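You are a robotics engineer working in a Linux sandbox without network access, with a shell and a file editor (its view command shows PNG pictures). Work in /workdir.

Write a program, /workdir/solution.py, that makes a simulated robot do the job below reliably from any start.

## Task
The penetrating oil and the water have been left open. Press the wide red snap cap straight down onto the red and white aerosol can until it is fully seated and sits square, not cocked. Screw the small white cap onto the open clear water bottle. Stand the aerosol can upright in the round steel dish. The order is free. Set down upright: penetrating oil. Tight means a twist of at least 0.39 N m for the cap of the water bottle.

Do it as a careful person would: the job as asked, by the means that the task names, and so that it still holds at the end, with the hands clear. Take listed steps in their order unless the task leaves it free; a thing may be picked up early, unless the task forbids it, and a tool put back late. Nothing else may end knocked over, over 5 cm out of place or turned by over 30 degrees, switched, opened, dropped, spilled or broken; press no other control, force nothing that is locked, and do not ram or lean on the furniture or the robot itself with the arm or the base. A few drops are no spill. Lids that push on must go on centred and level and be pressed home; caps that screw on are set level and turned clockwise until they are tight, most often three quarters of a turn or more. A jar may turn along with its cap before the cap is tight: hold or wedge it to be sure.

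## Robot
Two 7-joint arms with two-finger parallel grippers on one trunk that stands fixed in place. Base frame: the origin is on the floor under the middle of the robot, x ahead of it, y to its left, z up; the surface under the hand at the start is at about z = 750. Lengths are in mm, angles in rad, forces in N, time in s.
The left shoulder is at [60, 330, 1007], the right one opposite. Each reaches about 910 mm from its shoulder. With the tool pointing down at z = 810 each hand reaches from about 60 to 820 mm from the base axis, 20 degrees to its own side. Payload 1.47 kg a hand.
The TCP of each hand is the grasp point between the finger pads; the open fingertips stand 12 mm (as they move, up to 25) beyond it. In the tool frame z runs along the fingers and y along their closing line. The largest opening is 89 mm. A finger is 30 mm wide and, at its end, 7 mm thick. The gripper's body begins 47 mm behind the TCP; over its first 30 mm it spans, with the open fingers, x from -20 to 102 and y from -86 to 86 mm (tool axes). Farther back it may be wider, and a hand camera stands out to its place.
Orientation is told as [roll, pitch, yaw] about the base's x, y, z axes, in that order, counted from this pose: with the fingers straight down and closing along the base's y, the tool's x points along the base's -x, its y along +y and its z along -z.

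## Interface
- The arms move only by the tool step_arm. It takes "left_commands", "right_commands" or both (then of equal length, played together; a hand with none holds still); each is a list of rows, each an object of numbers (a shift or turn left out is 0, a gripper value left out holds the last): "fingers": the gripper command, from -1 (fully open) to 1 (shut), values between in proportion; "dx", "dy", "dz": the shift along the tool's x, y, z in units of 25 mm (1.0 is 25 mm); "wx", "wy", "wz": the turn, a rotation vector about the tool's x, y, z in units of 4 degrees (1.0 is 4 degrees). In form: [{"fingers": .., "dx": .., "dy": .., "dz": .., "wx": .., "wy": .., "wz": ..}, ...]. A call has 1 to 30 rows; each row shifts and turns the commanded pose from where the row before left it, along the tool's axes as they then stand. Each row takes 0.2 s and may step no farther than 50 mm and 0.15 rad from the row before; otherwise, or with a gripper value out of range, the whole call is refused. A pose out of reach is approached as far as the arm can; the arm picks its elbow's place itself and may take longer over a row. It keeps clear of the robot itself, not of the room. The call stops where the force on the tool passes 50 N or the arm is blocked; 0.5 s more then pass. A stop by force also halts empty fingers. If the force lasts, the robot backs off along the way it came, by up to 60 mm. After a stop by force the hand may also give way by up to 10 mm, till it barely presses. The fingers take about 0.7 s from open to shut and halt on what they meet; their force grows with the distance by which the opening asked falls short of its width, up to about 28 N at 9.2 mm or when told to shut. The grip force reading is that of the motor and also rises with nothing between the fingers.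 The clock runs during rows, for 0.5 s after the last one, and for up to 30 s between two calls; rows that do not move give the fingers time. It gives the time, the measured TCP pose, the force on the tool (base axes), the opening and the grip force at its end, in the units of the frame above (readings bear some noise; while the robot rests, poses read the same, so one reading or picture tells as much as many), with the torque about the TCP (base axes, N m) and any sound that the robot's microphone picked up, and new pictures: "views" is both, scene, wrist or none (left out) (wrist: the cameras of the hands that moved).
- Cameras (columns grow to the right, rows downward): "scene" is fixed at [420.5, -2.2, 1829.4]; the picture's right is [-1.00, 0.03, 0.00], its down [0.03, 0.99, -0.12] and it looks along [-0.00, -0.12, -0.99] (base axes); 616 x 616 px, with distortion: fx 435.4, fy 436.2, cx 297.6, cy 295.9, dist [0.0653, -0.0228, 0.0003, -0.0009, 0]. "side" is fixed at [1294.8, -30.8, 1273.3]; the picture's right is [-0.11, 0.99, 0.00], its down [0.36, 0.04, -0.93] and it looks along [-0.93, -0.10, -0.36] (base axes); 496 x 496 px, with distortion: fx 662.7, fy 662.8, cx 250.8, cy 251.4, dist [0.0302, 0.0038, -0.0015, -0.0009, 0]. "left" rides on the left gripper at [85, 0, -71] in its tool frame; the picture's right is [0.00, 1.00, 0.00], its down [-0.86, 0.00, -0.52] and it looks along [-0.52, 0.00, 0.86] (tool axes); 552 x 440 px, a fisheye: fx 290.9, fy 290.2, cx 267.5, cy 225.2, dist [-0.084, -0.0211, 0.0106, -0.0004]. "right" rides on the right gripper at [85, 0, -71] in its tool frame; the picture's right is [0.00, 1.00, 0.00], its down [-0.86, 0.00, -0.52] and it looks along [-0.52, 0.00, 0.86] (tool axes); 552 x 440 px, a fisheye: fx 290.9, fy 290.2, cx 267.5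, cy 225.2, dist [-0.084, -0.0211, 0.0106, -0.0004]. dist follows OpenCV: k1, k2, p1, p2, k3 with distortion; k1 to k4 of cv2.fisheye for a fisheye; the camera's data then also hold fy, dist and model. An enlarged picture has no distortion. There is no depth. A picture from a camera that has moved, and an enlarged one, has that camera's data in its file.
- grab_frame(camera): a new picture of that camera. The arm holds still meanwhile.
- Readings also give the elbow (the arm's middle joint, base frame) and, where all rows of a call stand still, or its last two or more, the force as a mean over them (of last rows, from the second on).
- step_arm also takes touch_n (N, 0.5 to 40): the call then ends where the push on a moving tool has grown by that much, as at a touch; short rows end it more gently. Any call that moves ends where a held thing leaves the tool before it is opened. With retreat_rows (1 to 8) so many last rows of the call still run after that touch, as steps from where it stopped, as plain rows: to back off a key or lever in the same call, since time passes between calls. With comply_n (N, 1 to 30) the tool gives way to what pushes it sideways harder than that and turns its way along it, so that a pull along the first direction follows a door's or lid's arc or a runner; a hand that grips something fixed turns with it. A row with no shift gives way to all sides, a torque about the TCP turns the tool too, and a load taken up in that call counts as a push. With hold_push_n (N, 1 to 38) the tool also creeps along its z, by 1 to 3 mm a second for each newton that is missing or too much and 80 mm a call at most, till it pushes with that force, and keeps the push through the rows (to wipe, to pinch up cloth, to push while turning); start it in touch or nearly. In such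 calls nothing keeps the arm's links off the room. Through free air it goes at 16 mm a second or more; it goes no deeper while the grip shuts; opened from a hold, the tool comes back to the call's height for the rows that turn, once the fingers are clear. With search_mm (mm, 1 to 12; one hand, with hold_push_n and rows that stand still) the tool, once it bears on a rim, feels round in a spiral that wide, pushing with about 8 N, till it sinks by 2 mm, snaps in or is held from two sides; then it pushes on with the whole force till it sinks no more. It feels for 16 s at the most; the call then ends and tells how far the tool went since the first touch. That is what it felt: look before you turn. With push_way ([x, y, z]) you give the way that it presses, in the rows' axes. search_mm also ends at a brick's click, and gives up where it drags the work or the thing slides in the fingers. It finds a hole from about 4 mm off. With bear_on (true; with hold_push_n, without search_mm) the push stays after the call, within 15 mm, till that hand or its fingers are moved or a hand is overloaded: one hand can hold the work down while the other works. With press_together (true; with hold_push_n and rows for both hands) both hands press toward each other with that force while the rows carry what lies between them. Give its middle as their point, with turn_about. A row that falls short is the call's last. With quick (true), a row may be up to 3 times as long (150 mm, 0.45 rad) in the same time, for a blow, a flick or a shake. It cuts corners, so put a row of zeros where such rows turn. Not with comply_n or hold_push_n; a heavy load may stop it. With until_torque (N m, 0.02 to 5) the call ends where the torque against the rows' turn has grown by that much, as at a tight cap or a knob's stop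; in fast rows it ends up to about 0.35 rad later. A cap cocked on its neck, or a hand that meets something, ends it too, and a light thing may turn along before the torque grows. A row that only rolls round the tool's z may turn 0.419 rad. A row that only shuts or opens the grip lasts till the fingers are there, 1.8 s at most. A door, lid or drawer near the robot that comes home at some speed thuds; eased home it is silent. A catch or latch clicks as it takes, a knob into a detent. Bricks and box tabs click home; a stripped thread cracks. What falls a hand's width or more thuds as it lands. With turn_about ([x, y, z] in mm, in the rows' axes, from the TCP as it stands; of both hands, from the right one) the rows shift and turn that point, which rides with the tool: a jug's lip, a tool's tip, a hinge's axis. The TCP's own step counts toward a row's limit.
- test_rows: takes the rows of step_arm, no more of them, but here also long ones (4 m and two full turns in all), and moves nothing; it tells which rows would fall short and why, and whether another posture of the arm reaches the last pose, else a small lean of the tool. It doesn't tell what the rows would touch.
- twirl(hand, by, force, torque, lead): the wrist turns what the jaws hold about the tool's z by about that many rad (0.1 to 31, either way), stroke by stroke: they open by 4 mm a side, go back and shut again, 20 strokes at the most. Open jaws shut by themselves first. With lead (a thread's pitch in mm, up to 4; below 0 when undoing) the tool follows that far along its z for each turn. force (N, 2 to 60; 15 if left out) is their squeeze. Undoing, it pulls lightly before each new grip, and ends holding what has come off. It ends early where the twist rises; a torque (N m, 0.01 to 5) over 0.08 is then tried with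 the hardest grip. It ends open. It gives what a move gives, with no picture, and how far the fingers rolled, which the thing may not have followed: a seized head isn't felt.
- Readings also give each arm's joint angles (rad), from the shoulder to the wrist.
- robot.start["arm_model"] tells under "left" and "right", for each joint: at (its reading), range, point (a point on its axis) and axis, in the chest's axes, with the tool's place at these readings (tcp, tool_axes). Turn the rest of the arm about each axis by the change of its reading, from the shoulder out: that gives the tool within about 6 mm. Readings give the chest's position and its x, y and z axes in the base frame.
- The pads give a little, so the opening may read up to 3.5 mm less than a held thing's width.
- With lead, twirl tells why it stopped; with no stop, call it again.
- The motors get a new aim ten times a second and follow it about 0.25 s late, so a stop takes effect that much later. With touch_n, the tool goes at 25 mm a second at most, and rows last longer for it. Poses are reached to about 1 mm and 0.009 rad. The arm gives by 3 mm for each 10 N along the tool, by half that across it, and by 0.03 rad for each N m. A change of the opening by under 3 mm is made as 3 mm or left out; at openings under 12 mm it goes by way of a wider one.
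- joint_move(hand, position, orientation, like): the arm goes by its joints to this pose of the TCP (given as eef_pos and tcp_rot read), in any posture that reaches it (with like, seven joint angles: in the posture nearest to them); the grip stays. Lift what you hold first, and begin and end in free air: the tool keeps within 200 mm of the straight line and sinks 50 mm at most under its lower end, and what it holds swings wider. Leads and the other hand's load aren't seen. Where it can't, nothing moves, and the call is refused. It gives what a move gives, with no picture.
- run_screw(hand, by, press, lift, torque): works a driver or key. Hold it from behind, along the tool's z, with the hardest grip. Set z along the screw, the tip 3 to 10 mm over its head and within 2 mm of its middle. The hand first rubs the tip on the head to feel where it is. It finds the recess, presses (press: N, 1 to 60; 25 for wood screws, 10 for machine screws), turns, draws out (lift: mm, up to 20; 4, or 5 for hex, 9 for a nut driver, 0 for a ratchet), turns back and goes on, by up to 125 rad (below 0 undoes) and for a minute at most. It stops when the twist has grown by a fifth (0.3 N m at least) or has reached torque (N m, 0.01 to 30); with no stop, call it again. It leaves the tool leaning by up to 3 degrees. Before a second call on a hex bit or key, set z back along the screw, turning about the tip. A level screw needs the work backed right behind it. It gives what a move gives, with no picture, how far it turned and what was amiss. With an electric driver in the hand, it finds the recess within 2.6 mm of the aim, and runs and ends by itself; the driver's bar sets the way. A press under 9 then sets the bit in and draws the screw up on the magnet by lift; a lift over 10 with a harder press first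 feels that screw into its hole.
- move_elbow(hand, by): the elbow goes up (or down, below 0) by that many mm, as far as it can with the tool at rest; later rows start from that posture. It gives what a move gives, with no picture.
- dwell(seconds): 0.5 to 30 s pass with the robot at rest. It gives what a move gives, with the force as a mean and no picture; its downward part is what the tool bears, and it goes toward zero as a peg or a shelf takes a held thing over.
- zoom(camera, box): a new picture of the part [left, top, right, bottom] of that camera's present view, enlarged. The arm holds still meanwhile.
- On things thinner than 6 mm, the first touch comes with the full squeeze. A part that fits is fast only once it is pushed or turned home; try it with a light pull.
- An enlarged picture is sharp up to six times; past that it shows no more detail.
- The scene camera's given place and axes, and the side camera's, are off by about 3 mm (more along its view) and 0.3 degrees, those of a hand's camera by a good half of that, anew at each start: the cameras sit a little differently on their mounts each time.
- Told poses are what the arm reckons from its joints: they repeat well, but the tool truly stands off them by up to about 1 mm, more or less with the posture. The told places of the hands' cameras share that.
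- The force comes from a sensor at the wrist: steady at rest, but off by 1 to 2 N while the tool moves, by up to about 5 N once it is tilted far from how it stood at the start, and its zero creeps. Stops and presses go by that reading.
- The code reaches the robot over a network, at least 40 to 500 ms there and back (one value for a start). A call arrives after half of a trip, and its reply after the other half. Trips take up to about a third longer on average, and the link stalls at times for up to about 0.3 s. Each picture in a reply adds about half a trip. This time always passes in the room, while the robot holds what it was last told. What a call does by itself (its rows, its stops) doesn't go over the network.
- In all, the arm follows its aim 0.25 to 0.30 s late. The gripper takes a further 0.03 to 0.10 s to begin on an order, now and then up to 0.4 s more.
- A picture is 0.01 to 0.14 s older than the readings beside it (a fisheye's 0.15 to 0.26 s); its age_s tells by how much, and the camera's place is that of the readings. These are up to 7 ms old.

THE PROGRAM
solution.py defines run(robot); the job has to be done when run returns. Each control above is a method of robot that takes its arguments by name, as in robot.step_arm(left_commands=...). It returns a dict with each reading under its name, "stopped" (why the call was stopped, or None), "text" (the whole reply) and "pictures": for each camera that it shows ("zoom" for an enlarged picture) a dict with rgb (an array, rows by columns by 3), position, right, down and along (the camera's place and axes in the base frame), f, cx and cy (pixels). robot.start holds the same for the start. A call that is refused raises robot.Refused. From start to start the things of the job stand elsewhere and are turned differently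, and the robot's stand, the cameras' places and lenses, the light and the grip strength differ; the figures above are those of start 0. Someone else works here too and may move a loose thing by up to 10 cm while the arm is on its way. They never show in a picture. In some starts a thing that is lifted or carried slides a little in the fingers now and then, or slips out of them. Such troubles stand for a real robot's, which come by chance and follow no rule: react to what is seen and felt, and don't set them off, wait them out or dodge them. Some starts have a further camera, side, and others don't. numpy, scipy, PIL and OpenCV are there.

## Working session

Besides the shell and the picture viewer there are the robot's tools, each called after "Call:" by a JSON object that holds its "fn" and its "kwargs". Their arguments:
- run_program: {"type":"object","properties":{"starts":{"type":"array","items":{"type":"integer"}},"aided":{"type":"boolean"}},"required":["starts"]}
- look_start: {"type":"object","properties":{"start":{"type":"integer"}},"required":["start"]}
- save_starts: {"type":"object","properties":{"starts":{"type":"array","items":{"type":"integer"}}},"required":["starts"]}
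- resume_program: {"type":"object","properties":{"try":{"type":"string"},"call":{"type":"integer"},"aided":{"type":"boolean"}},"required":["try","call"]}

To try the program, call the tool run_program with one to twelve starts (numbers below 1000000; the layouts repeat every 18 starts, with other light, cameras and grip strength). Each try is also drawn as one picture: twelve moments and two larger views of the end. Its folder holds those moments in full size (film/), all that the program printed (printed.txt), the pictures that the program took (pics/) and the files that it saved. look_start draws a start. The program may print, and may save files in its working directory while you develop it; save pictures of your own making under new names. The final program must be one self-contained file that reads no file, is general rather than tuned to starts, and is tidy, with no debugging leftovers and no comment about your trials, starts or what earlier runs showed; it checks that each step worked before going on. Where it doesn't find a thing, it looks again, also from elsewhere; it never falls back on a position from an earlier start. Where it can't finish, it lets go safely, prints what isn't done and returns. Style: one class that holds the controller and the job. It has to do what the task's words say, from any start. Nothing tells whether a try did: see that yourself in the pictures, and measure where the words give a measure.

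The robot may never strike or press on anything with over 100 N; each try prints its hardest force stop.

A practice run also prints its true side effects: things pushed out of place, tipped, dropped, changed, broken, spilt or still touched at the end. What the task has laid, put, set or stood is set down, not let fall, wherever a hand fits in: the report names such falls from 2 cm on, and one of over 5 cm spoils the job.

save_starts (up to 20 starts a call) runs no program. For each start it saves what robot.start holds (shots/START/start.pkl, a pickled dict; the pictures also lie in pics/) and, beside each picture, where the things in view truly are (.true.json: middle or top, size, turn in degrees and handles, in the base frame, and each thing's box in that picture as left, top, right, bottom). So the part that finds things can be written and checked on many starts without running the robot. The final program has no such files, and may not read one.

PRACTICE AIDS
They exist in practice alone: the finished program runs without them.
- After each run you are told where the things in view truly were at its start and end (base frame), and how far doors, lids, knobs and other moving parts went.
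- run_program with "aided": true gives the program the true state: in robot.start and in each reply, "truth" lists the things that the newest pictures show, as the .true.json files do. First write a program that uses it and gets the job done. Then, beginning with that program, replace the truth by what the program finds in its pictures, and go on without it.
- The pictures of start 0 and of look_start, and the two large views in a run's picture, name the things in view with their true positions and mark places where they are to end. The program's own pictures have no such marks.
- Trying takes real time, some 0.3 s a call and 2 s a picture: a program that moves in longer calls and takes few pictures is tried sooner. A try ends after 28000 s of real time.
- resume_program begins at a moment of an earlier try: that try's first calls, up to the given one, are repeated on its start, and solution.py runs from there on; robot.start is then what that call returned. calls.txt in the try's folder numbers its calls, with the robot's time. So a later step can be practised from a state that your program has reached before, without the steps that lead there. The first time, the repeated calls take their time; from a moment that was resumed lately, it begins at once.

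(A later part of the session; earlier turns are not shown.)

```bash
cd /workdir; sed -n 1,420p dev/job.py
```

```text
"""Cap the water bottle, snap the lid onto the oil can and stand the can in the dish.

The job is a loop: survey the table, do one step, check it, clear the hands.  A step that goes wrong
raises RuntimeError; the hands then let go safely and the next survey shows what is left to do.

Lengths are in mm, angles in rad, forces in N.  A tool pose is (x, y, z, heading, tilt): the fingers lean
by the tilt from straight down toward the heading and always close along a level line.
"""
from types import SimpleNamespace

import cv2
import numpy as np
from scipy import ndimage
from scipy.spatial.transform import Rotation

HANDS = ('left', 'right')
TABLE = 750.0
UP = np.array([0.0, 0.0, 1.0])
RISE = np.array([0.0, 0.0, 1.0, 0.0, 0.0])
SPIN = np.array([0.0, 0.0, 0.0, 1.0, 0.0])
TOOL_DOWN = np.diag([-1.0, 1.0, -1.0])
OPEN = 89.0
CELL = 4.0
TABLE_GRID = np.stack(np.mgrid[120:1100:CELL, -640:640:CELL, TABLE:TABLE + 1], -1)[:, :, 0]

# Each thing as steps of (radius, height of the step's top) from its foot up.
PROFILES = {
    'can': ((32.5, 136), (17, 161)),
    'lid': ((33, 45.5),),
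    'capped can': ((33, 176),),
    'bottle': ((31, 145), (22, 165), (16, 188)),
    'cap': ((16, 16),),
    'capped bottle': ((31, 145), (22, 165), (16, 192)),
    'dish': ((75, 42),),
}
# Height over the support's foot at which a thing's foot rests on it.
SEATS = {'can': 131.0, 'bottle': 179.0, 'dish': 14.0}
# How far off the middle of its seat, and how high over it, a thing may come to rest.
PLAY = {'can': (6, 7), 'bottle': (8, 4.5), 'dish': (18, 14)}
# Grasps of an upright thing: tilt in degrees, TCP height over the foot, TCP setback from the axis, cost.
GRASPS = {
    'cap': ((0, 29.5, 0, 0), (22, 32, 0, 1), (40, 32.5, 0, 2), (-22, 32, 0, 1.5), (-33, 32.5, 0, 2.5)),
    'lid': ((0, 31, 0, 0), (20, 31, 0, 0.3), (35, 31, 0, 0.8), (50, 32, 0, 1.5), (-25, 31, 0, 3)),
    'can': ((0, 122, 0, 2), (65, 90, 7, 0), (78, 86, 4, 0.5)),
    'capped can': ((0, 136, 0, 0), (65, 92, 7, 0), (78, 88, 4, 0.5)),
    'bottle': ((-68, 112, -5, 0), (-58, 122, -9, 1), (-78, 118, -3, 0.5)),
    'capped bottle': ((-68, 112, -5, 0), (-58, 122, -9, 1), (-78, 118, -3, 0.5)),
}
# Quarter turns about the closing line: first tilt in degrees, lift, the thing's centre in tool axes.
TUMBLES = {'cap': (-33, 22, (5.5, 0, 23)), 'lid': (-33, 28, (0, 0, 8)),
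           'can': (-25, 90, (0, 0, 8)), 'capped can': (-25, 90, (0, 0, 8))}
# Colour cues: weights on the change of log red, green and blue across an outline; a single one takes any change.
RED, WHITE, PALE, LIGHT = (2.2, -3.2, 1.0), (-0.5, 0, 2.2), (-2.5, 0, 2.5), (0.7, 0.8, 0.9)
DARK, EDGE, FAINT = (-0.7, -0.3, 0), 1.4, 6.0
# What a thing shows, as cones: heights of the ends, radii there, cue, how far in the cue holds, weight.
LOOKS = {
    'can': ((0, 121, 32.5, 32.5, EDGE, 3, 3), (156, 160, 8, 8, LIGHT, 5, 2), (149, 149, 16, 16, EDGE, 1.5, 1)),
    'lid': ((0, 46, 32.5, 31, RED, 20, 1),),
    'capped can': ((133, 177, 32, 31, RED, 20, 3), (0, 125, 32.5, 32.5, EDGE, 3, 1)),
    'bottle': ((172, 173, 16, 16, WHITE, 1.5, 2), (173, 173, 12.5, 12.5, WHITE, -1.5, 2), (0, 136, 31, 31, PALE, 6, 1)),
    'cap': ((0, 16, 16, 16, WHITE, 11, 1),),
    'capped bottle': ((173, 192, 16, 16, WHITE, 11, 3), (0, 136, 31, 31, PALE, 6, 1)),
    'dish': ((42, 42, 75, 75, PALE, 25, 1), (42, 42, 75, 75, LIGHT, 1.5, 1)),
}
HELD_LOOKS = {
    'cap': ((0, 15.5, 15.7, 15.7, FAINT, 1, 1), (15.5, 15.5, 15.3, 15.3, FAINT, 1, 1)),
    'bottle': ((172, 173, 16, 16, LIGHT, 1.5, 1), (173, 173, 12.5, 12.5, LIGHT, -1.5, 1)),
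    'lid': ((0, 46, 31.5, 29.5, RED, 20, 1),),
    'capped can': ((132, 176, 32, 30, RED, 10, 1), (0, 121, 32.5, 32.5, EDGE, 3, 1)),
}
# The least match at which a thing counts as seen.
SEEN = {'can': 0.5, 'lid': 0.65, 'capped can': 0.55, 'bottle': 0.5, 'cap': 0.75, 'capped bottle': 0.6, 'dish': 0.38}
# The corners of an open finger's outline as the hand camera sees it, in tool axes.
FINGER = np.array([(-15.7, 45.2, -22), (-15.7, 45.3, 11.7), (12.3, 45, 11), (14.3, 47.2, 11.2), (14.3, 52.3, 10.8),
                   (14.3, 53.8, -25)])
THREAD_PITCH = 3.5
TIGHT, TIGHT_ENOUGH = 0.55, 0.45
LID_PRESS = 40.0
ATTEMPTS = 8


class Job:
    """The controller and the job."""

    def __init__(self, robot):
        self.robot = robot
        self.now = robot.start
        self.pictures = {}
        self.mounts = {hand: SimpleNamespace(centre=np.zeros(3), score=0.35) for hand in HANDS}
        self.scene_error = np.zeros(3)
        self.random = np.random.default_rng(0)
        self.arms = {hand: self.arm_model(hand) for hand in HANDS}
        self.aim = {hand: self.tool(hand) for hand in HANDS}
        self.things = {}
        self.clearing = None
        self.load = None
        self.surveyed = False
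        self.sounds = ''
        self.turned = 0.0
        self.snapped = False
        self.tight = False
        for hand in HANDS:
            self.calibrate(hand, robot.start['pictures'][hand])

    # ------------------------------------------------------------------ geometry

    @staticmethod
    def bearing(heading):
        """Level unit vectors."""
        return np.stack([np.cos(heading), np.sin(heading), np.zeros_like(heading)], -1)

    def frame(self, pose):
        """The tool's axes, as columns, at these poses."""
        ahead, tilt = self.bearing(pose[..., 3]), pose[..., 4:5]
        x = np.cos(tilt) * ahead + np.sin(tilt) * UP
        z = np.sin(tilt) * ahead - np.cos(tilt) * UP
        return np.stack([x, np.cross(z, x), z], -1)

    @staticmethod
    def between(path, step, turn):
        """The paths (..., poses, 5) with poses filled in, at most a step and a turn apart."""
        filled = [path[..., :1, :]]
        for i in range(path.shape[-2] - 1):
            first, change = path[..., i:i + 1, :], np.diff(path[..., i:i + 2, :], axis=-2)
            need = max(np.linalg.norm(change[..., :3], axis=-1).max() / step,
                       np.linalg.norm(change[..., 3:], axis=-1).max() / turn)
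            count = int(np.ceil(need - 1e-6))
            filled.append(first + change * np.linspace(0, 1, count + 1)[1:, None])
        return np.concatenate(filled, -2)

    @staticmethod
    def size(name):
        """A thing's radius and height."""
        return PROFILES[name][0][0], PROFILES[name][-1][1]

    def foot(self, name):
        thing = self.things[name]
        return thing.centre - thing.axis * self.size(name)[1] / 2

    def upright(self, name):
        return self.things[name].axis[2] > 0.9

    def need(self, *names):
        for name in names:
            if name not in self.things:
                raise RuntimeError(f'the {name} is nowhere to be seen')

    # ------------------------------------------------------------------ kinematics

    def arm_model(self, hand):
        model = self.now['arm_model'][hand]
        chest, axes = np.array(self.now['chest position']), np.array(self.now['chest axes'])
        points = np.array(model['point']) @ axes + chest
        lines = np.array(model['axis']) @ axes
        low, high = np.array(model['range']).T
        return SimpleNamespace(
            at=np.array(model['at']), low=low, high=high, points=points, shoulder=points[1],
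            lines=lines / np.linalg.norm(lines, axis=1, keepdims=True),
            tcp=np.array(model['tcp']) @ axes + chest, frame=(np.array(model['tool_axes']) @ axes).T)

    def forward(self, hand, postures):
        """Tool places and axes, joint places and axes, and Jacobians for many postures."""
        arm = self.arms[hand]
        turn, shift = np.tile(np.eye(3), (len(postures), 1, 1)), np.zeros((len(postures), 3))
        points, lines = [], []
        for point, line, angle in zip(arm.points, arm.lines, (postures - arm.at).T):
            points.append(turn @ point + shift)
            lines.append(turn @ line)
            turn = turn @ Rotation.from_rotvec(np.outer(angle, line)).as_matrix()
            shift = points[-1] - turn @ point
        tcp, points, lines = turn @ arm.tcp + shift, np.stack(points, 1), np.stack(lines, 1)
        jacobian = np.concatenate([np.cross(lines, tcp[:, None] - points) / 300, lines], 2).swapaxes(1, 2)
        return SimpleNamespace(tcp=tcp, frame=turn @ arm.frame, points=points, lines=lines, jacobian=jacobian)

    def inverse(self, hand, poses, postures, rounds):
        """Walk the postures to the poses by least joint motion, as the arm does; tell which arrived."""
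        arm, frames = self.arms[hand], self.frame(poses)
        for _ in range(rounds):
            state = self.forward(hand, postures)
            trace = np.einsum('nij,nij->n', state.frame, frames)
            twist = np.cross(state.frame, frames, axis=1).sum(2) / np.sqrt(np.maximum(1 + trace, 1e-4))[:, None]
            error = np.hstack([(poses[:, :3] - state.tcp) / 300, twist])
            miss = np.linalg.norm(error, axis=1, keepdims=True)
            error *= 0.5 / np.maximum(miss, 0.5)
            across = state.jacobian.swapaxes(1, 2)
            step = across @ np.linalg.solve(state.jacobian @ across + 1e-3 * np.eye(6), error[..., None])
            postures = np.clip(postures + step[..., 0], arm.low, arm.high)
        return postures, miss[:, 0] < 0.006

    # ------------------------------------------------------------------ clearances

    @staticmethod
    def hand_balls(width):
        """The hand as balls (x, y, z, radius) in tool axes: 8 for the fingers, then the body, the wrist last."""
        side, tip = width / 2, 25.5 - 13.5 * (width / OPEN) ** 2.8
        finger = np.array([(7, side + 4, tip - 8, 10), (-7, side + 4, tip - 8, 10),
                           (0, side + 7, tip - 28, 16), (0, side + 15, tip - 50, 14)])
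        pair = np.array([(0, 42 + 0.4 * width, -35 - 0.35 * width, 12), (0, 30, -68, 24),
                         (0, 22, -95, 31), (0, 10, -130, 38)])
        middle = [(0, 0, -68, 24), (-42, 0, -91, 22), (-42, 0, -109, 22), (92, 0, -83, 24), (60, 0, -108, 14),
                  (0, 0, -170, 42), (0, 0, -210, 40), (0, 0, -245, 40)]
        mirror = (1, -1, 1, 1)
        return np.vstack([finger, finger * mirror, pair, pair * mirror, middle])

    @staticmethod
    def placed(balls, places, frames):
        """Balls given in tool axes, in the base frame for each tool place."""
        centres = balls[..., :3] @ frames.swapaxes(-1, -2) + places[..., None, :]
        return np.concatenate([centres, np.broadcast_to(balls[..., 3:], centres.shape[:-1] + (1,))], -1)

    @staticmethod
    def arm_balls(state):
        """The upper arm (4 balls), the forearm (6) and the wrist (2) for each posture."""
        shoulder, elbow, wrist = state.points[:, 1], state.points[:, 3], state.points[:, 5]
        back = state.lines[:, 4] * np.sign(np.sum((elbow - wrist) * state.lines[:, 4], 1, keepdims=True))
        balls = [(shoulder + (elbow - shoulder) * part, 62) for part in (0, 0.33, 0.66, 1)]
        balls += [(wrist + back * length, 55) for length in (342, 275, 205, 155, 100, 50)]
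        balls += [(wrist + state.lines[:, 5] * side, 45) for side in (-25, 25)]
        return np.stack([np.c_[centre, np.full(len(centre), radius)] for centre, radius in balls], 1)

    def body_balls(self, hand, posture):
        state = self.forward(hand, np.atleast_2d(posture))
        return np.hstack([self.arm_balls(state), self.placed(self.hand_balls(OPEN), state.tcp, state.frame)])

    def posts(self, skip):
        """The things as upright cylinders (x, y, radius, top)."""
        posts = [(0, 0, 40, 2000)]
        for name, thing in self.things.items():
            if name in skip:
                continue
            radius, height = self.size(name)
            if self.upright(name):
                posts += [(*thing.centre[:2], step, self.foot(name)[2] + top) for step, top in PROFILES[name]]
            else:
                posts += [(*(thing.centre + thing.axis * along)[:2], 1.2 * radius, TABLE + 2 * radius)
                          for along in np.linspace(-0.35, 0.35, 4) * height]
        return posts

    @staticmethod
    def ramp(value, easy, least):
        """No cost from easy up, rising to 6 at the least value allowed."""
        return np.where(value < least, np.inf, 6 * (np.maximum(easy - value, 0) / (easy - least)) ** 2)

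    def room_cost(self, balls, skip=(), easy=40):
        """The cost of each set of balls for its nearness to the things and for passing low over clutter."""
        x, y, z, radius = np.moveaxis(balls.reshape(len(balls), -1, 4), -1, 0).astype(np.float32)
        gap = np.full(len(balls), np.inf)
        for post_x, post_y, post_radius, top in self.posts(skip):
            out, over = np.hypot(x - post_x, y - post_y) - post_radius, z - top
            distance = np.where((out > 0) & (over > 0), np.hypot(out, over), np.maximum(out, over))
            gap = np.minimum(gap, (distance - radius).min(1))
        within = np.clip((radius + 15 - self.free_room(x, y)) / 40, 0, 1)
        low = np.clip((TABLE + 220 - z + radius) / 150, 0, 1)
        return self.ramp(gap, easy, 8) + 5 * (within * low).max(1) + 15 * (within * low).mean(1)

    @staticmethod
    def ball_gap(balls, others):
        """The least gap between each set of balls (postures, balls, 4) and the other balls."""
        gap = np.full(len(balls), np.inf)
        for other in np.moveaxis(others, -2, 0):
            other = other[..., None, :]
            distance = np.linalg.norm(balls[..., :3] - other[..., :3], axis=-1) - balls[..., 3] - other[..., 3]
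            gap = np.minimum(gap, distance.min(1))
        return gap

    def posture_cost(self, hand, postures, others, steered=True):
        """The cost of postures for strain and for nearness to the room, the own body and the other arm."""
        arm, state = self.arms[hand], self.forward(hand, postures)
        links, tool = self.arm_balls(state), self.placed(self.hand_balls(OPEN), state.tcp, state.frame)
        moving = np.hstack([links[:, 4:], tool[:, 8:]])
        column = np.array([(*(arm.shoulder - UP * depth), 70) for depth in (0, 80, 160, 240)])
        own = np.minimum(self.ball_gap(moving[:, 3:], column), self.ball_gap(tool[:, :-3], links[:, :8]))
        slack = np.minimum(postures - arm.low, arm.high - postures).min(1)
        agility = np.linalg.eigvalsh(state.jacobian @ state.jacobian.swapaxes(1, 2))[:, 0].clip(0) ** 0.5
        strain = (self.ramp(slack, 0.55, 0.15) + self.ramp(agility, 0.24, 0.09)
                  + self.ramp(state.points[:, 3, 2] - arm.shoulder[2], 200, 40)) if steered else 0
        return (strain + self.ramp(own, 70, 20)
                + self.ramp(self.ball_gap(np.hstack([links, tool]), others), 60, 12)
                + self.ramp((moving[..., 2] - moving[..., 3]).min(1) - TABLE, 30, 8)
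                + self.room_cost(links[:, 2:], easy=80))

    def sweep_cost(self, paths, balls, skip):
        """The room cost of balls, given in tool axes, along each path."""
        poses = self.between(paths, 45, 0.4)
        return self.room_cost(self.placed(balls, poses[..., :3], self.frame(poses)), skip)

    # ------------------------------------------------------------------ planning

    def other_arm(self, hand):
        other = HANDS[hand == 'left']
        return self.body_balls(other, self.joints(other))[0]

    def choose(self, hand, paths, costs, others=None):
        """Of many tool paths, the cheapest that the arm can follow, with the postures along it; or None."""
        arm = self.arms[hand]
        others = self.other_arm(hand) if others is None else others
        wrist = paths[..., :3] - 247 * self.frame(paths)[..., 2]
        stretch = np.linalg.norm(wrist - arm.shoulder, axis=-1)
        rough = costs + self.ramp(-stretch.max(1), -600, -720) + self.ramp(stretch.min(1), 300, 150)
        index = np.argsort(rough)[:min(120, np.isfinite(rough).sum())].repeat(6)
        if not len(index):
            return None
        poses = self.between(paths[index], 90, 0.45)
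        postures = self.random.uniform((-1.5, -0.5, -1, 1.2, -2.3, -0.8, -2.5), (1.5, 0.5, 1, 1.9, 2.3, 1.7, 2.5),
                                       (len(index), 7))
        worst, trail = np.zeros(len(index)), np.zeros(poses.shape[:2] + (7,))
        for i in range(poses.shape[1]):
            alive = np.flatnonzero(np.isfinite(worst))
            if not len(alive):
                return None
            postures[alive], arrived = self.inverse(hand, poses[alive, i], postures[alive], 5 if i else 30)
            cost = np.where(arrived, self.posture_cost(hand, postures[alive], others), np.inf)
            worst[alive], trail[:, i] = np.maximum(worst[alive], cost), postures
        total = costs[index] + worst + 0.25 * np.linalg.norm(trail[:, 0] - self.joints(hand), axis=1)
        best = total.argmin()
        if not np.isfinite(total[best]):
            return None
        return SimpleNamespace(hand=hand, path=paths[index[best]], postures=trail[best], cost=total[best])

    @staticmethod
    def cheapest(plans):
        return min((plan for plan in plans if plan), key=lambda plan: plan.cost, default=None)

    def grasps(self, name, count, steep=False):
        """Random grasp poses for an upright thing, and their costs."""
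        styles = np.array(GRASPS[name][:1] if steep else GRASPS[name], float)
        tilt, height, setback, cost = self.random.choice(styles, count).T
        heading = self.random.uniform(-np.pi, np.pi, count)
        places = self.foot(name) + np.outer(height, UP) - setback[:, None] * self.bearing(heading)
        return np.c_[places, heading, np.radians(tilt)], cost

    def opening(self, name):
        return min(OPEN, 2 * self.size(name)[0] + 24)

    def load_balls(self, name, grasps):
        """The thing's surface as small balls in the tool axes of each grasp."""
        foot, top = np.split(self.rings(name, self.things[name], 0)[::2], 2)
        points = np.vstack([foot, (foot + top) / 2, top])
        local = (points - grasps[:, None, :3]) @ self.frame(grasps)
        return np.concatenate([local, np.zeros(local.shape[:2] + (1,))], -1)[:, None]

    def plan_carry(self, name, grasps, goals, lifts, costs, support=None, aside=0.0, hands=HANDS, others=None):
        """The best way to carry a thing from one of the grasps to its goal pose, at its lift over the grasp.

        The path's poses: entry, hover, grasp, lifted, raised, beside the goal, over it, goal, exit.
        """
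        top = self.things[name].centre[2] + max(self.size(name)[1] * abs(self.things[name].axis[2]) / 2,
                                                self.size(name)[0] * (1 - abs(self.things[name].axis[2])))
        hover = grasps.copy()
        hover[:, 2] = top + 55
        over = goals.copy()
        over[:, 2] = grasps[:, 2] + lifts
        beside = over - aside * np.c_[self.bearing(over[:, 3]), np.zeros((len(over), 2))]
        lifted = grasps + np.minimum(lifts, 30)[:, None] * RISE
        lean = self.random.choice((0, 0.5), len(grasps)) * (lifts > 100)
        raised = grasps + lifts[:, None] * RISE
        raised += lean[:, None] * (beside - raised)
        entry, leave = raised.copy(), goals.copy()
        entry[:, 2] = np.maximum(hover[:, 2], TABLE + 200)
        entry[:, 4] = grasps[:, 4]
        leave[:, 2] = np.maximum(goals[:, 2] + hover[:, 2] - grasps[:, 2], TABLE + 200)
        paths = np.stack([entry, hover, grasps, lifted, raised, beside, over, goals, leave], 1)
        hand = self.hand_balls(self.opening(name))
        costs = (costs + np.linalg.norm(np.diff(paths[:, 2:8, :3], axis=1), axis=2).sum(1) / 150
                 + 0.5 * np.abs(goals[:, 3] - grasps[:, 3])
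                 + np.maximum(self.sweep_cost(paths[:, :7], hand, [name]),
                              self.sweep_cost(paths[:, 6:], hand, [name, support]))
                 + self.sweep_cost(paths[:, 3:7], self.load_balls(name, grasps), [name]) / 3)
        plan = self.cheapest(self.choose(hand, paths, costs, others) for hand in hands)
        if plan:
            plan.name = name
        return plan

    def moved_grasps(self, name, grasps, feet, swing):
        """The poses that the grasps have when the upright thing stands on these feet, turned by up to a swing."""
        turn = self.random.uniform(-swing, swing, len(grasps))
        offsets = Rotation.from_rotvec(np.outer(turn, UP)).apply(grasps[:, :3] - self.foot(name))
        return np.c_[feet + offsets, grasps[:, 3] + turn, grasps[:, 4]]

    def plan_onto(self, name, support, aside, steep, **options):
        """The best way to set a thing on its support."""
        grasps, costs = self.grasps(name, 700, steep)
        goals = self.moved_grasps(name, grasps, self.foot(support) + SEATS[support] * UP, 1.3)
        lift = self.foot(support)[2] + self.size(support)[1] + 20 - self.foot(name)[2]
        lifts = np.full(len(grasps), max(lift, 20))
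        return self.plan_carry(name, grasps, goals, lifts, costs, support, aside, **options)

    def free_spots(self, name, count, wish):
        """Random bare spots on the table for a thing, and their costs; wish gives a further cost of places."""
        centres = np.array([thing.centre for thing in self.things.values()])
        low, high = centres.min(0) + (50, -120, 0), centres.max(0) + (60, 120, 0)
        spots = self.random.uniform(low, high, (4000, 3)) * (1, 1, 0) + TABLE * UP
        radius = self.size(name)[0]
        costs = wish(spots) + self.ramp(self.free_room(spots[:, 0], spots[:, 1]) - radius, 50, 12)
        for other in self.things:
            if other != name:
                gap = self.far(spots, other) - radius - self.size(other)[0]
                costs += self.ramp(gap, 130 if self.size(other)[1] > 100 else 45, 20)
        best = self.random.choice(np.argsort(costs)[:150], count)
        return spots[best], costs[best]

    def far(self, spots, name):
        """How far places are from a thing."""
        return np.hypot(*(spots - self.things[name].centre)[..., :2].T)

    def reach_cost(self, spots, hands=HANDS):
        """The cost of places for being hard to reach from straight above."""
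        reach = np.min([np.hypot(*(spots - self.arms[hand].shoulder)[:, :2].T) for hand in hands], 0)
        return self.ramp(-reach, -520, -640)

    def plan_shift(self, name, wish):
        """The best way to set an upright thing on a bare spot."""
        grasps, costs = self.grasps(name, 1500)
        spots, spot_costs = self.free_spots(name, len(grasps), wish)
        lifts = self.random.choice((18, 18, 65, 205), len(grasps))
        goals = self.moved_grasps(name, grasps, spots, 1.3)
        return self.plan_carry(name, grasps, goals, lifts, costs + spot_costs + lifts / 25)

    def plan_tumble(self, name):
        """The best way to turn a fallen thing a quarter turn toward upright."""
```

```bash
cd /workdir; sed -n 420,830p dev/job.py
```

```text
        """The best way to turn a fallen thing a quarter turn toward upright."""
        thing, count = self.things[name], 1500
        (radius, height), (tilt, lift, offset) = self.size(name), TUMBLES[name]
        lying = abs(thing.axis[2]) < 0.7
        if lying and name == 'cap':
            offset = (-8.5, 0, 23)
        grasps = np.tile((0, 0, 0, np.arctan2(thing.axis[1], thing.axis[0]), np.radians(tilt)), (count, 1))
        if not lying:
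            grasps[:, 3] = self.random.uniform(-np.pi, np.pi, count)
        grasps[:, :3] = thing.centre - self.frame(grasps) @ offset
        spots, costs = self.free_spots(name, count, lambda spots: self.reach_cost(spots) + self.far(spots, name) / 40)
        goals = np.c_[spots + UP * (height / 2 if lying else radius),
                      grasps[:, 3] + self.random.uniform(-3, 3, count), grasps[:, 4] + np.pi / 2]
        goals[:, :3] -= self.frame(goals) @ offset
        return self.plan_carry(name, grasps, goals, lift + self.random.choice((0, 45), count), costs)

    def plan_press(self):
        """The best way to bring the fingertips over the lid on the can."""
        top = self.foot('capped can') + (self.size('capped can')[1] + 50) * UP
        tilts = np.radians(self.random.choice((0, 20, 35, 50), 120))
        poses = np.c_[np.tile(top, (120, 1)), self.random.uniform(-np.pi, np.pi, 120), tilts]
        paths = np.stack([poses, poses - 35 * RISE], 1)
        return self.cheapest(self.choose(hand, paths, tilts) for hand in HANDS)

    def plan_hold(self, name, turner, holder):
        """Plans for one hand to watch and turn over the bottle's neck and for the other to hold the bottle."""
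        foot = self.foot(name)
        outward = np.arctan2(*(foot - self.arms[turner].shoulder)[1::-1])
        turns = [(265, 1.57), (265, -1.57), (207, -1.57), (207, 1.57)]
        path = np.array([(*(foot + height * UP), outward + turn, 0) for height, turn in turns])
        watch = self.choose(turner, np.tile(path, (8, 1, 1)), np.zeros(8))
        if not watch:
            return None
        grasps, costs = self.grasps(name, 400)
        ready = grasps + 85 * np.c_[self.bearing(grasps[:, 3]), np.zeros((len(grasps), 2))]
        paths = np.stack([ready + 150 * RISE, ready, grasps], 1)
        costs = costs + self.sweep_cost(paths, self.hand_balls(OPEN), [name])
        if 'cap' in self.things:
            column = np.array([(*(self.things['cap'].centre + height * UP), 55) for height in range(40, 260, 50)])
            tool = self.placed(self.hand_balls(OPEN), grasps[:, :3], self.frame(grasps))
            costs += self.ramp(self.ball_gap(tool, column), 70, 10)
        turning = self.body_balls(turner, watch.postures[::3])
        hold = self.choose(holder, paths, costs, turning[:, list(range(12)) + [-3, -2, -1]].reshape(-1, 4))
        if not hold:
            return None
        plan = SimpleNamespace(watch=watch, hold=hold, carry=None, cost=watch.cost + hold.cost)
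        if 'cap' in self.things:
            holding = self.body_balls(holder, hold.postures[-1])[0]
            plan.carry = self.plan_onto('cap', 'bottle', 15, True, hands=[turner], others=holding)
            if not plan.carry:
                return None
            plan.cost += plan.carry.cost
        return plan

    # ------------------------------------------------------------------ moving

    def joints(self, hand):
        return np.array(self.now[hand + '_joint angles'])

    def tool(self, hand):
        """The measured place and axes of the tool."""
        turn = Rotation.from_euler('xyz', self.now[hand + '_tcp_rot']).as_matrix()
        return np.array(self.now[hand + '_eef_pos']), turn @ TOOL_DOWN

    def pose(self, hand, near=0.0):
        """The commanded pose, with its heading within half a turn of the given one."""
        place, frame = self.aim[hand]
        heading = np.arctan2(frame[0, 1], -frame[1, 1])
        heading = near + (heading - near + np.pi) % (2 * np.pi) - np.pi
        return np.r_[place, heading, np.arctan2(frame[2, 0], -frame[2, 2])]

    def force(self, hand):
        """The tool's downward push."""
        return self.now[hand + '_ft_force'][2]

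    def note(self, reply):
        """Keep a reply's readings; tell why the call was stopped, if it was."""
        self.now, self.surveyed = reply, False
        self.sounds += str(reply.get('heard') or '')
        return reply['stopped']

    def step(self, hand, rows, **options):
        stopped = self.note(self.robot.step_arm(**{hand + '_commands': rows}, **options))
        if stopped:
            self.aim[hand] = self.tool(hand)
        if stopped and ('left the tool' in stopped or not options):
            raise RuntimeError(f'the {hand} hand was {stopped}')
        return bool(stopped)

    def move(self, hand, *poses, step=40.0, turn=0.12, rest=0, **options):
        """Go through the poses in straight lines; with options, tell whether they stopped the hand."""
        path = self.between(np.vstack([self.pose(hand, poses[0][3]), *poses]), step, turn)[1:]
        aims = [self.aim[hand]] + list(zip(path[:, :3], self.frame(path)))
        rows = []
        for (place, frame), (next_place, next_frame) in zip(aims, aims[1:]):
            twist = Rotation.from_matrix(frame.T @ next_frame).as_rotvec(degrees=True)
            values = np.r_[(next_place - place) @ frame / 25, twist / 4]
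            rows.append(dict(zip(('dx', 'dy', 'dz', 'wx', 'wy', 'wz'), values.tolist())))
        rows += [{}] * rest
        for first in range(0, len(rows), 30):
            if self.step(hand, rows[first:first + 30], **options):
                return True
        self.aim[hand] = aims[-1]
        place, frame = self.tool(hand)
        if np.linalg.norm(place - aims[-1][0]) > 10 + abs(self.force(hand)) or abs(frame - aims[-1][1]).max() > 0.15:
            self.aim[hand] = self.tool(hand)
            raise RuntimeError(f'the {hand} hand fell short of its aim')
        return False

    def creep(self, hand, *poses):
        """Go through the poses slowly, where nothing should be touched."""
        if self.move(hand, *poses, step=15, touch_n=6):
            raise RuntimeError(f'the {hand} hand touched something on its way')

    def lower(self, hand, pose, margin):
        """Come down from a margin over the pose till the hand bears on something; tell how high over the pose."""
        self.move(hand, pose + margin * RISE)
        if not self.move(hand, pose - 12 * RISE, step=3, touch_n=3.5):
            raise RuntimeError(f'the {hand} hand found nothing to bear on')
        return self.tool(hand)[0][2] - pose[2]

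    def fingers(self, hand, width):
        self.step(hand, [{'fingers': float(np.clip(1 - 2 * width / OPEN, -1, 1))}])

    def check_grip(self, hand, name):
        width = self.now[hand + '_width'] - 2 * self.size(name)[0]
        if not -8.5 < width < 3:
            raise RuntimeError(f'the {hand} hand does not hold the {name}')

    def grip(self, hand, name):
        """Grip with the full force; the fingers stay wide of the can's nozzle even if the can slips."""
        self.fingers(hand, 54 if name == 'can' or name == 'capped can' else 0)
        self.check_grip(hand, name)

    def travel(self, hand, posture, pose=None):
        """Go by the joints to a posture, round whatever is in the way."""
        arm, start = self.arms[hand], self.joints(hand)
        if np.abs(posture - start).max() > 0.02:
            vias = (start + posture) / 2 + self.random.normal(size=(160, 7)) * np.linspace(0, 0.7, 160)[:, None]
            vias = np.vstack([np.clip(vias, arm.low + 0.2, arm.high - 0.2), self.parked(hand)])
            parts = np.linspace(0, 1, 17)[1:, None]
            ways = np.hstack([start + parts * (vias - start)[:, None], vias[:, None] + parts * (posture - vias)[:, None]])
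            flat = ways.reshape(-1, 7)
            state = self.forward(hand, flat)
            tool = self.placed(self.hand_balls(OPEN), state.tcp, state.frame)
            strain = self.posture_cost(hand, flat, self.other_arm(hand), False).reshape(len(vias), -1)
            strain[:, :2] = np.minimum(strain[:, :2], 30)
            room = self.room_cost(tool, easy=90) + self.ramp((tool[..., 2] - tool[..., 3]).min(1) - TABLE, 230, 60)
            totals = (4 * (strain + room.reshape(strain.shape)).mean(1)
                      + np.linalg.norm(vias - start, axis=1) + np.linalg.norm(posture - vias, axis=1))
            if np.isinf(totals.min()):
                raise RuntimeError(f'the {hand} arm has no clear way')
            via = vias[totals.argmin()]
            for first, last in ((start, via), (via, posture)):
                count = int(np.abs(last - first).max() / 0.9) + 1
                for knot in np.linspace(first, last, count + 1)[1:]:
                    self.jump(hand, knot)
        if pose is not None:
            self.move(hand, pose, rest=1)

    def jump(self, hand, posture):
        state = self.forward(hand, posture[None])
        place, frame = state.tcp[0], state.frame[0]
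        angles = Rotation.from_matrix(frame @ TOOL_DOWN).as_euler('xyz')
        stopped = self.note(self.robot.joint_move(hand=hand, position=place.tolist(), orientation=angles.tolist(),
                                                  like=posture.tolist()))
        self.aim[hand] = self.tool(hand)
        if stopped:
            raise RuntimeError(f'the {hand} arm was {stopped}')

    def parked(self, hand):
        """A posture high at the arm's own side, out of the scene camera's sight of the table."""
        shoulder = self.arms[hand].shoulder
        side = np.sign(shoulder[1])
        pose = np.r_[shoulder + (250, 190 * side, 130), 0.65 * side, 0]
        return self.inverse(hand, pose[None], np.array([[0, 0, 0, 1.5, 0, 1.5, 0.0]]), 30)[0][0]

    def withdraw(self, hand):
        """Open a hand, lift it straight up till it is over everything near it, and park it."""
        if self.now[hand + '_width'] < OPEN - 3:
            self.fingers(hand, OPEN)
        pose, balls = self.pose(hand), self.placed(self.hand_balls(OPEN), *self.tool(hand))
        tops = [top for x, y, _, top in self.posts(())[1:] if np.hypot(x - pose[0], y - pose[1]) < 220]
        height = max([TABLE + 150] + tops) + 30 - (balls[:, 2] - balls[:, 3]).min()
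        if height > 5:
            self.attempt(self.move, hand, pose + min(height, 40) * RISE, step=10)
            self.attempt(self.move, hand, pose + height * RISE, step=30)
        self.travel(hand, self.parked(hand))

    def clear_hands(self):
        """Put back any load and withdraw the hands, first the one whose wrist is higher."""
        if self.load:
            self.attempt(self.put_back)
        first, second = sorted(HANDS, key=lambda hand: -self.forward(hand, self.joints(hand)[None]).points[0, 5, 2])
        cleared = self.attempt(self.withdraw, first)
        self.withdraw(second)
        if not cleared:
            self.withdraw(first)

    # ------------------------------------------------------------------ carrying

    def follow(self, hand, name):
        """Look at a thing from the hand; the change that poses planned for it need.

        A small miss is the scene camera's own error, so it goes for all things.
        """
        known, found = self.things[name], self.inspect(hand, name)
        miss = found.centre - known.centre
        if np.linalg.norm(miss) < 35:
            self.scene_error -= miss
            for thing in self.things.values():
                thing.centre = thing.centre + miss
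        if np.linalg.norm(miss) > 25:
            raise RuntimeError(f'the {name} has been moved')
        self.things[name] = found
        return np.r_[miss, np.cross(known.axis, found.axis)[2], 0]

    def fetch(self, plan):
        """Take the plan's thing and bring it beside its goal."""
        hand, name = plan.hand, plan.name
        self.fingers(hand, self.opening(name))
        self.travel(hand, plan.postures[0], plan.path[0])
        self.creep(hand, plan.path[1])
        plan.path = plan.path + self.follow(hand, name)
        self.move(hand, plan.path[1], rest=1)
        self.creep(hand, plan.path[2])
        self.grip(hand, name)
        plan.taken, self.load = self.things.pop(name), plan
        self.move(hand, *plan.path[3:6])
        self.check_grip(hand, name)

    def put_back(self):
        """Set a thing that is still in the hand down where it was taken."""
        plan, self.load = self.load, None
        self.check_grip(plan.hand, plan.name)
        reached = 3 + np.linalg.norm(plan.path[3:7, :3] - self.tool(plan.hand)[0], axis=1).argmin()
        pose = self.pose(plan.hand, plan.path[reached, 3])
        pose[2] = max(pose[2], plan.path[reached, 2])
        self.move(plan.hand, pose, *plan.path[reached:2:-1], step=25)
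        self.lower(plan.hand, plan.path[2], plan.path[3, 2] - plan.path[2, 2])
        self.things[plan.name] = plan.taken

    def set_down(self, name, foot):
        """Note that the load now stands on a foot, as the named thing."""
        self.load = None
        self.things[name] = SimpleNamespace(centre=foot + self.size(name)[1] / 2 * UP, axis=UP)

    def held_pose(self, plan, foot):
        """The tool pose that stands the held thing upright on a foot, from where the hand camera sees it held."""
        place, frame = self.tool(plan.hand)
        carried = frame @ self.frame(plan.path[2]).T
        held = self.inspect_held(plan.hand, plan.name, SimpleNamespace(
            centre=place + carried @ (plan.taken.centre - plan.path[2, :3]), axis=carried @ plan.taken.axis))
        pose, axis = plan.path[7].copy(), held.axis @ frame
        tilt = np.arctan2(axis[0], -axis[2])
        if abs(tilt - pose[4]) > 0.25:
            raise RuntimeError(f'the {plan.name} has turned in the fingers')
        if abs(tilt - pose[4]) > 0.07:
            pose[4] = tilt
        pose[:3] = foot - self.frame(pose) @ ((held.centre - place) @ frame - axis * self.size(plan.name)[1] / 2)
        return pose

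    def set_onto(self, plan, support):
        """Carry a thing onto its support, looking at both before and at the thing after; it stays in the hand."""
        hand, (off, high) = plan.hand, PLAY[support]
        self.fetch(plan)
        if support == 'bottle':
            self.things[support] = self.inspect_neck(hand)
        else:
            self.follow(hand, support)
        seat, rim = self.foot(support) + SEATS[support] * UP, self.size(support)[1] - SEATS[support]
        for _ in range(3):
            goal = self.held_pose(plan, seat)
            over = goal + (rim + 15) * RISE
            self.move(hand, self.pose(hand, goal[3]) * (1 - RISE) + over * RISE, over)
            self.check_grip(hand, plan.name)
            if self.lower(hand, goal, rim + 6) > high and support == 'bottle':
                self.step(hand, [{}] * 3, hold_push_n=8, search_mm=6)
                self.aim[hand] = self.tool(hand)
            self.check_grip(hand, plan.name)
            self.look(hand)
            miss = self.tool(hand)[0] - self.held_pose(plan, seat)[:3]
            if np.hypot(*miss[:2]) < off and miss[2] < high:
                return
            self.move(hand, self.pose(hand, goal[3]) * (1 - RISE) + over * RISE, step=10)
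            self.check_grip(hand, plan.name)
            self.look(hand)
        raise RuntimeError(f'the {plan.name} does not go onto the {support}')

    def carry(self, plan):
        """Carry a thing to a bare spot, if there is a plan for it."""
        if not plan:
            raise RuntimeError('no way is open for the next step')
        self.fetch(plan)
        self.lower(plan.hand, plan.path[7], min(plan.path[6, 2] - plan.path[7, 2], 35))
        self.set_down(plan.name, np.r_[plan.path[7, :2], TABLE])

    def bring_near(self, name, other, distance):
        """Set an upright thing on a bare spot in easy reach, about a distance from another thing."""
        self.carry(self.plan_shift(name, lambda spots: self.reach_cost(spots)
                                   + np.abs(self.far(spots, other) - distance) / 20))

    # ------------------------------------------------------------------ the can

    def press_lid(self, hand, pose):
        """From a pose over the lid, press its middle with the shut fingertips, ever harder, till it snaps home."""
        self.move(hand, pose, rest=1)
        self.follow(hand, 'capped can')
        self.fingers(hand, 0)
        fingertip = np.array([-14 if pose[4] > 0.05 else 14 if pose[4] < -0.05 else 0, 0, 25.5])
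        top = self.foot('capped can') + self.size('capped can')[1] * UP
        pose = np.r_[top - self.frame(pose) @ fingertip, pose[3:]]
        self.move(hand, pose + 15 * RISE, rest=3)
        idle = self.force(hand)
        if abs(self.lower(hand, pose, 12)) > 8:
            raise RuntimeError('the lid does not sit down on the can')
        touch = self.tool(hand)[0]
        for _ in range(20):
            if self.force(hand) - idle > (22 if 'snap' in self.sounds else LID_PRESS):
                break
            drift = self.tool(hand)[0] - touch
            self.move(hand, self.pose(hand) - np.r_[0.7 * drift[:2], 2.5, 0, 0], rest=2)
        self.snapped = 'snap' in self.sounds
        self.move(hand, pose + 25 * RISE, step=8)

    def can_closed(self):
        return self.snapped and 'capped can' in self.things

    def close_can(self):
        """One step toward a can with its lid pressed home."""
        names = ['capped can'] if 'capped can' in self.things else ['can', 'lid']
        self.need(*names)
        for name in names:
            if not self.upright(name):
                return self.carry(self.plan_tumble(name))
        if names == ['capped can']:
            plan = self.plan_press()
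            if not plan:
                raise RuntimeError('the lid on the can is out of reach')
            self.travel(plan.hand, plan.postures[0])
            return self.press_lid(plan.hand, plan.path[0])
        plan = self.plan_onto('lid', 'can', 85, False)
        if not plan:
            return self.bring_near(*self.random.permutation(names).tolist(), 170)
        self.sounds, self.snapped = '', False
        self.set_onto(plan, 'can')
        self.set_down('capped can', self.foot('can'))
        del self.things['can']
        self.fingers(plan.hand, OPEN)
        return self.press_lid(plan.hand, self.pose(plan.hand) + 65 * RISE)

    def can_in_dish(self):
        return ('capped can' in self.things and 'dish' in self.things and self.upright('capped can')
                and self.far(self.things['capped can'].centre, 'dish') < 28)

    def stand_can(self):
        """One step toward the capped can upright in the dish."""
        self.need('capped can', 'dish')
        if not self.upright('capped can'):
            return self.carry(self.plan_tumble('capped can'))
        near = self.far(self.things['capped can'].centre, 'dish') < 260
        plan = near and self.plan_onto('capped can', 'dish', 100, True)
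        if not plan:
            return self.bring_near('capped can', 'dish', 100)
        self.set_onto(plan, 'dish')
        return self.set_down('capped can', self.foot('dish') + SEATS['dish'] * UP)

    # ------------------------------------------------------------------ the bottle

    def hold_bottle(self, name, plan):
        """Take hold of the bottle from the side while the other hand watches it from above."""
        turner, holder = plan.watch.hand, plan.hold.hand
        entry, ready, grasp = plan.hold.path
        self.travel(holder, plan.hold.postures[0], entry)
        self.creep(holder, ready)
        self.travel(turner, plan.watch.postures[0], plan.watch.path[0])
        change = self.follow(turner, name)
        self.move(holder, ready + change)
        self.creep(holder, grasp + change)
        self.grip(holder, name)
        if plan.carry:
            plan.carry.path = plan.carry.path + change
        else:
            self.follow(turner, name)

    def twist(self, hand):
        """The torque with which the hand turns clockwise."""
        return self.now[hand + '_moment'][2]

    def stroke(self, hand, middle, angle):
        """Grip the cap anew and turn it clockwise by up to an angle; the greatest torque that it stood."""
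        height = max(207.5 - THREAD_PITCH * self.turned / (2 * np.pi), 204.5)
        start = np.r_[self.foot('capped bottle') + height * UP, middle + angle / 2, 0]
        self.fingers(hand, 48)
        self.move(hand, start, rest=3)
        idle, torque = self.twist(hand), 0.0
        self.grip(hand, 'cap')
        stopped = self.move(hand, start - angle * (SPIN + THREAD_PITCH / (2 * np.pi) * RISE), turn=0.08,
                            until_torque=0.35 if angle > 0 else 1.0)
        self.turned += start[3] - self.pose(hand, middle)[3]
        for _ in range(14 if stopped and angle > 0 else 0):
            self.move(hand, self.pose(hand) - 0.025 * SPIN, rest=3)
            torque = max(torque, self.twist(hand) - idle)
            if torque > TIGHT:
                break
        self.fingers(hand, 48)
        return torque

    def screw_cap(self, hand):
        """Turn the cap stroke by stroke till it is tight; one that binds early is cocked, and is backed off."""
        state = self.forward(hand, self.joints(hand)[None])
```

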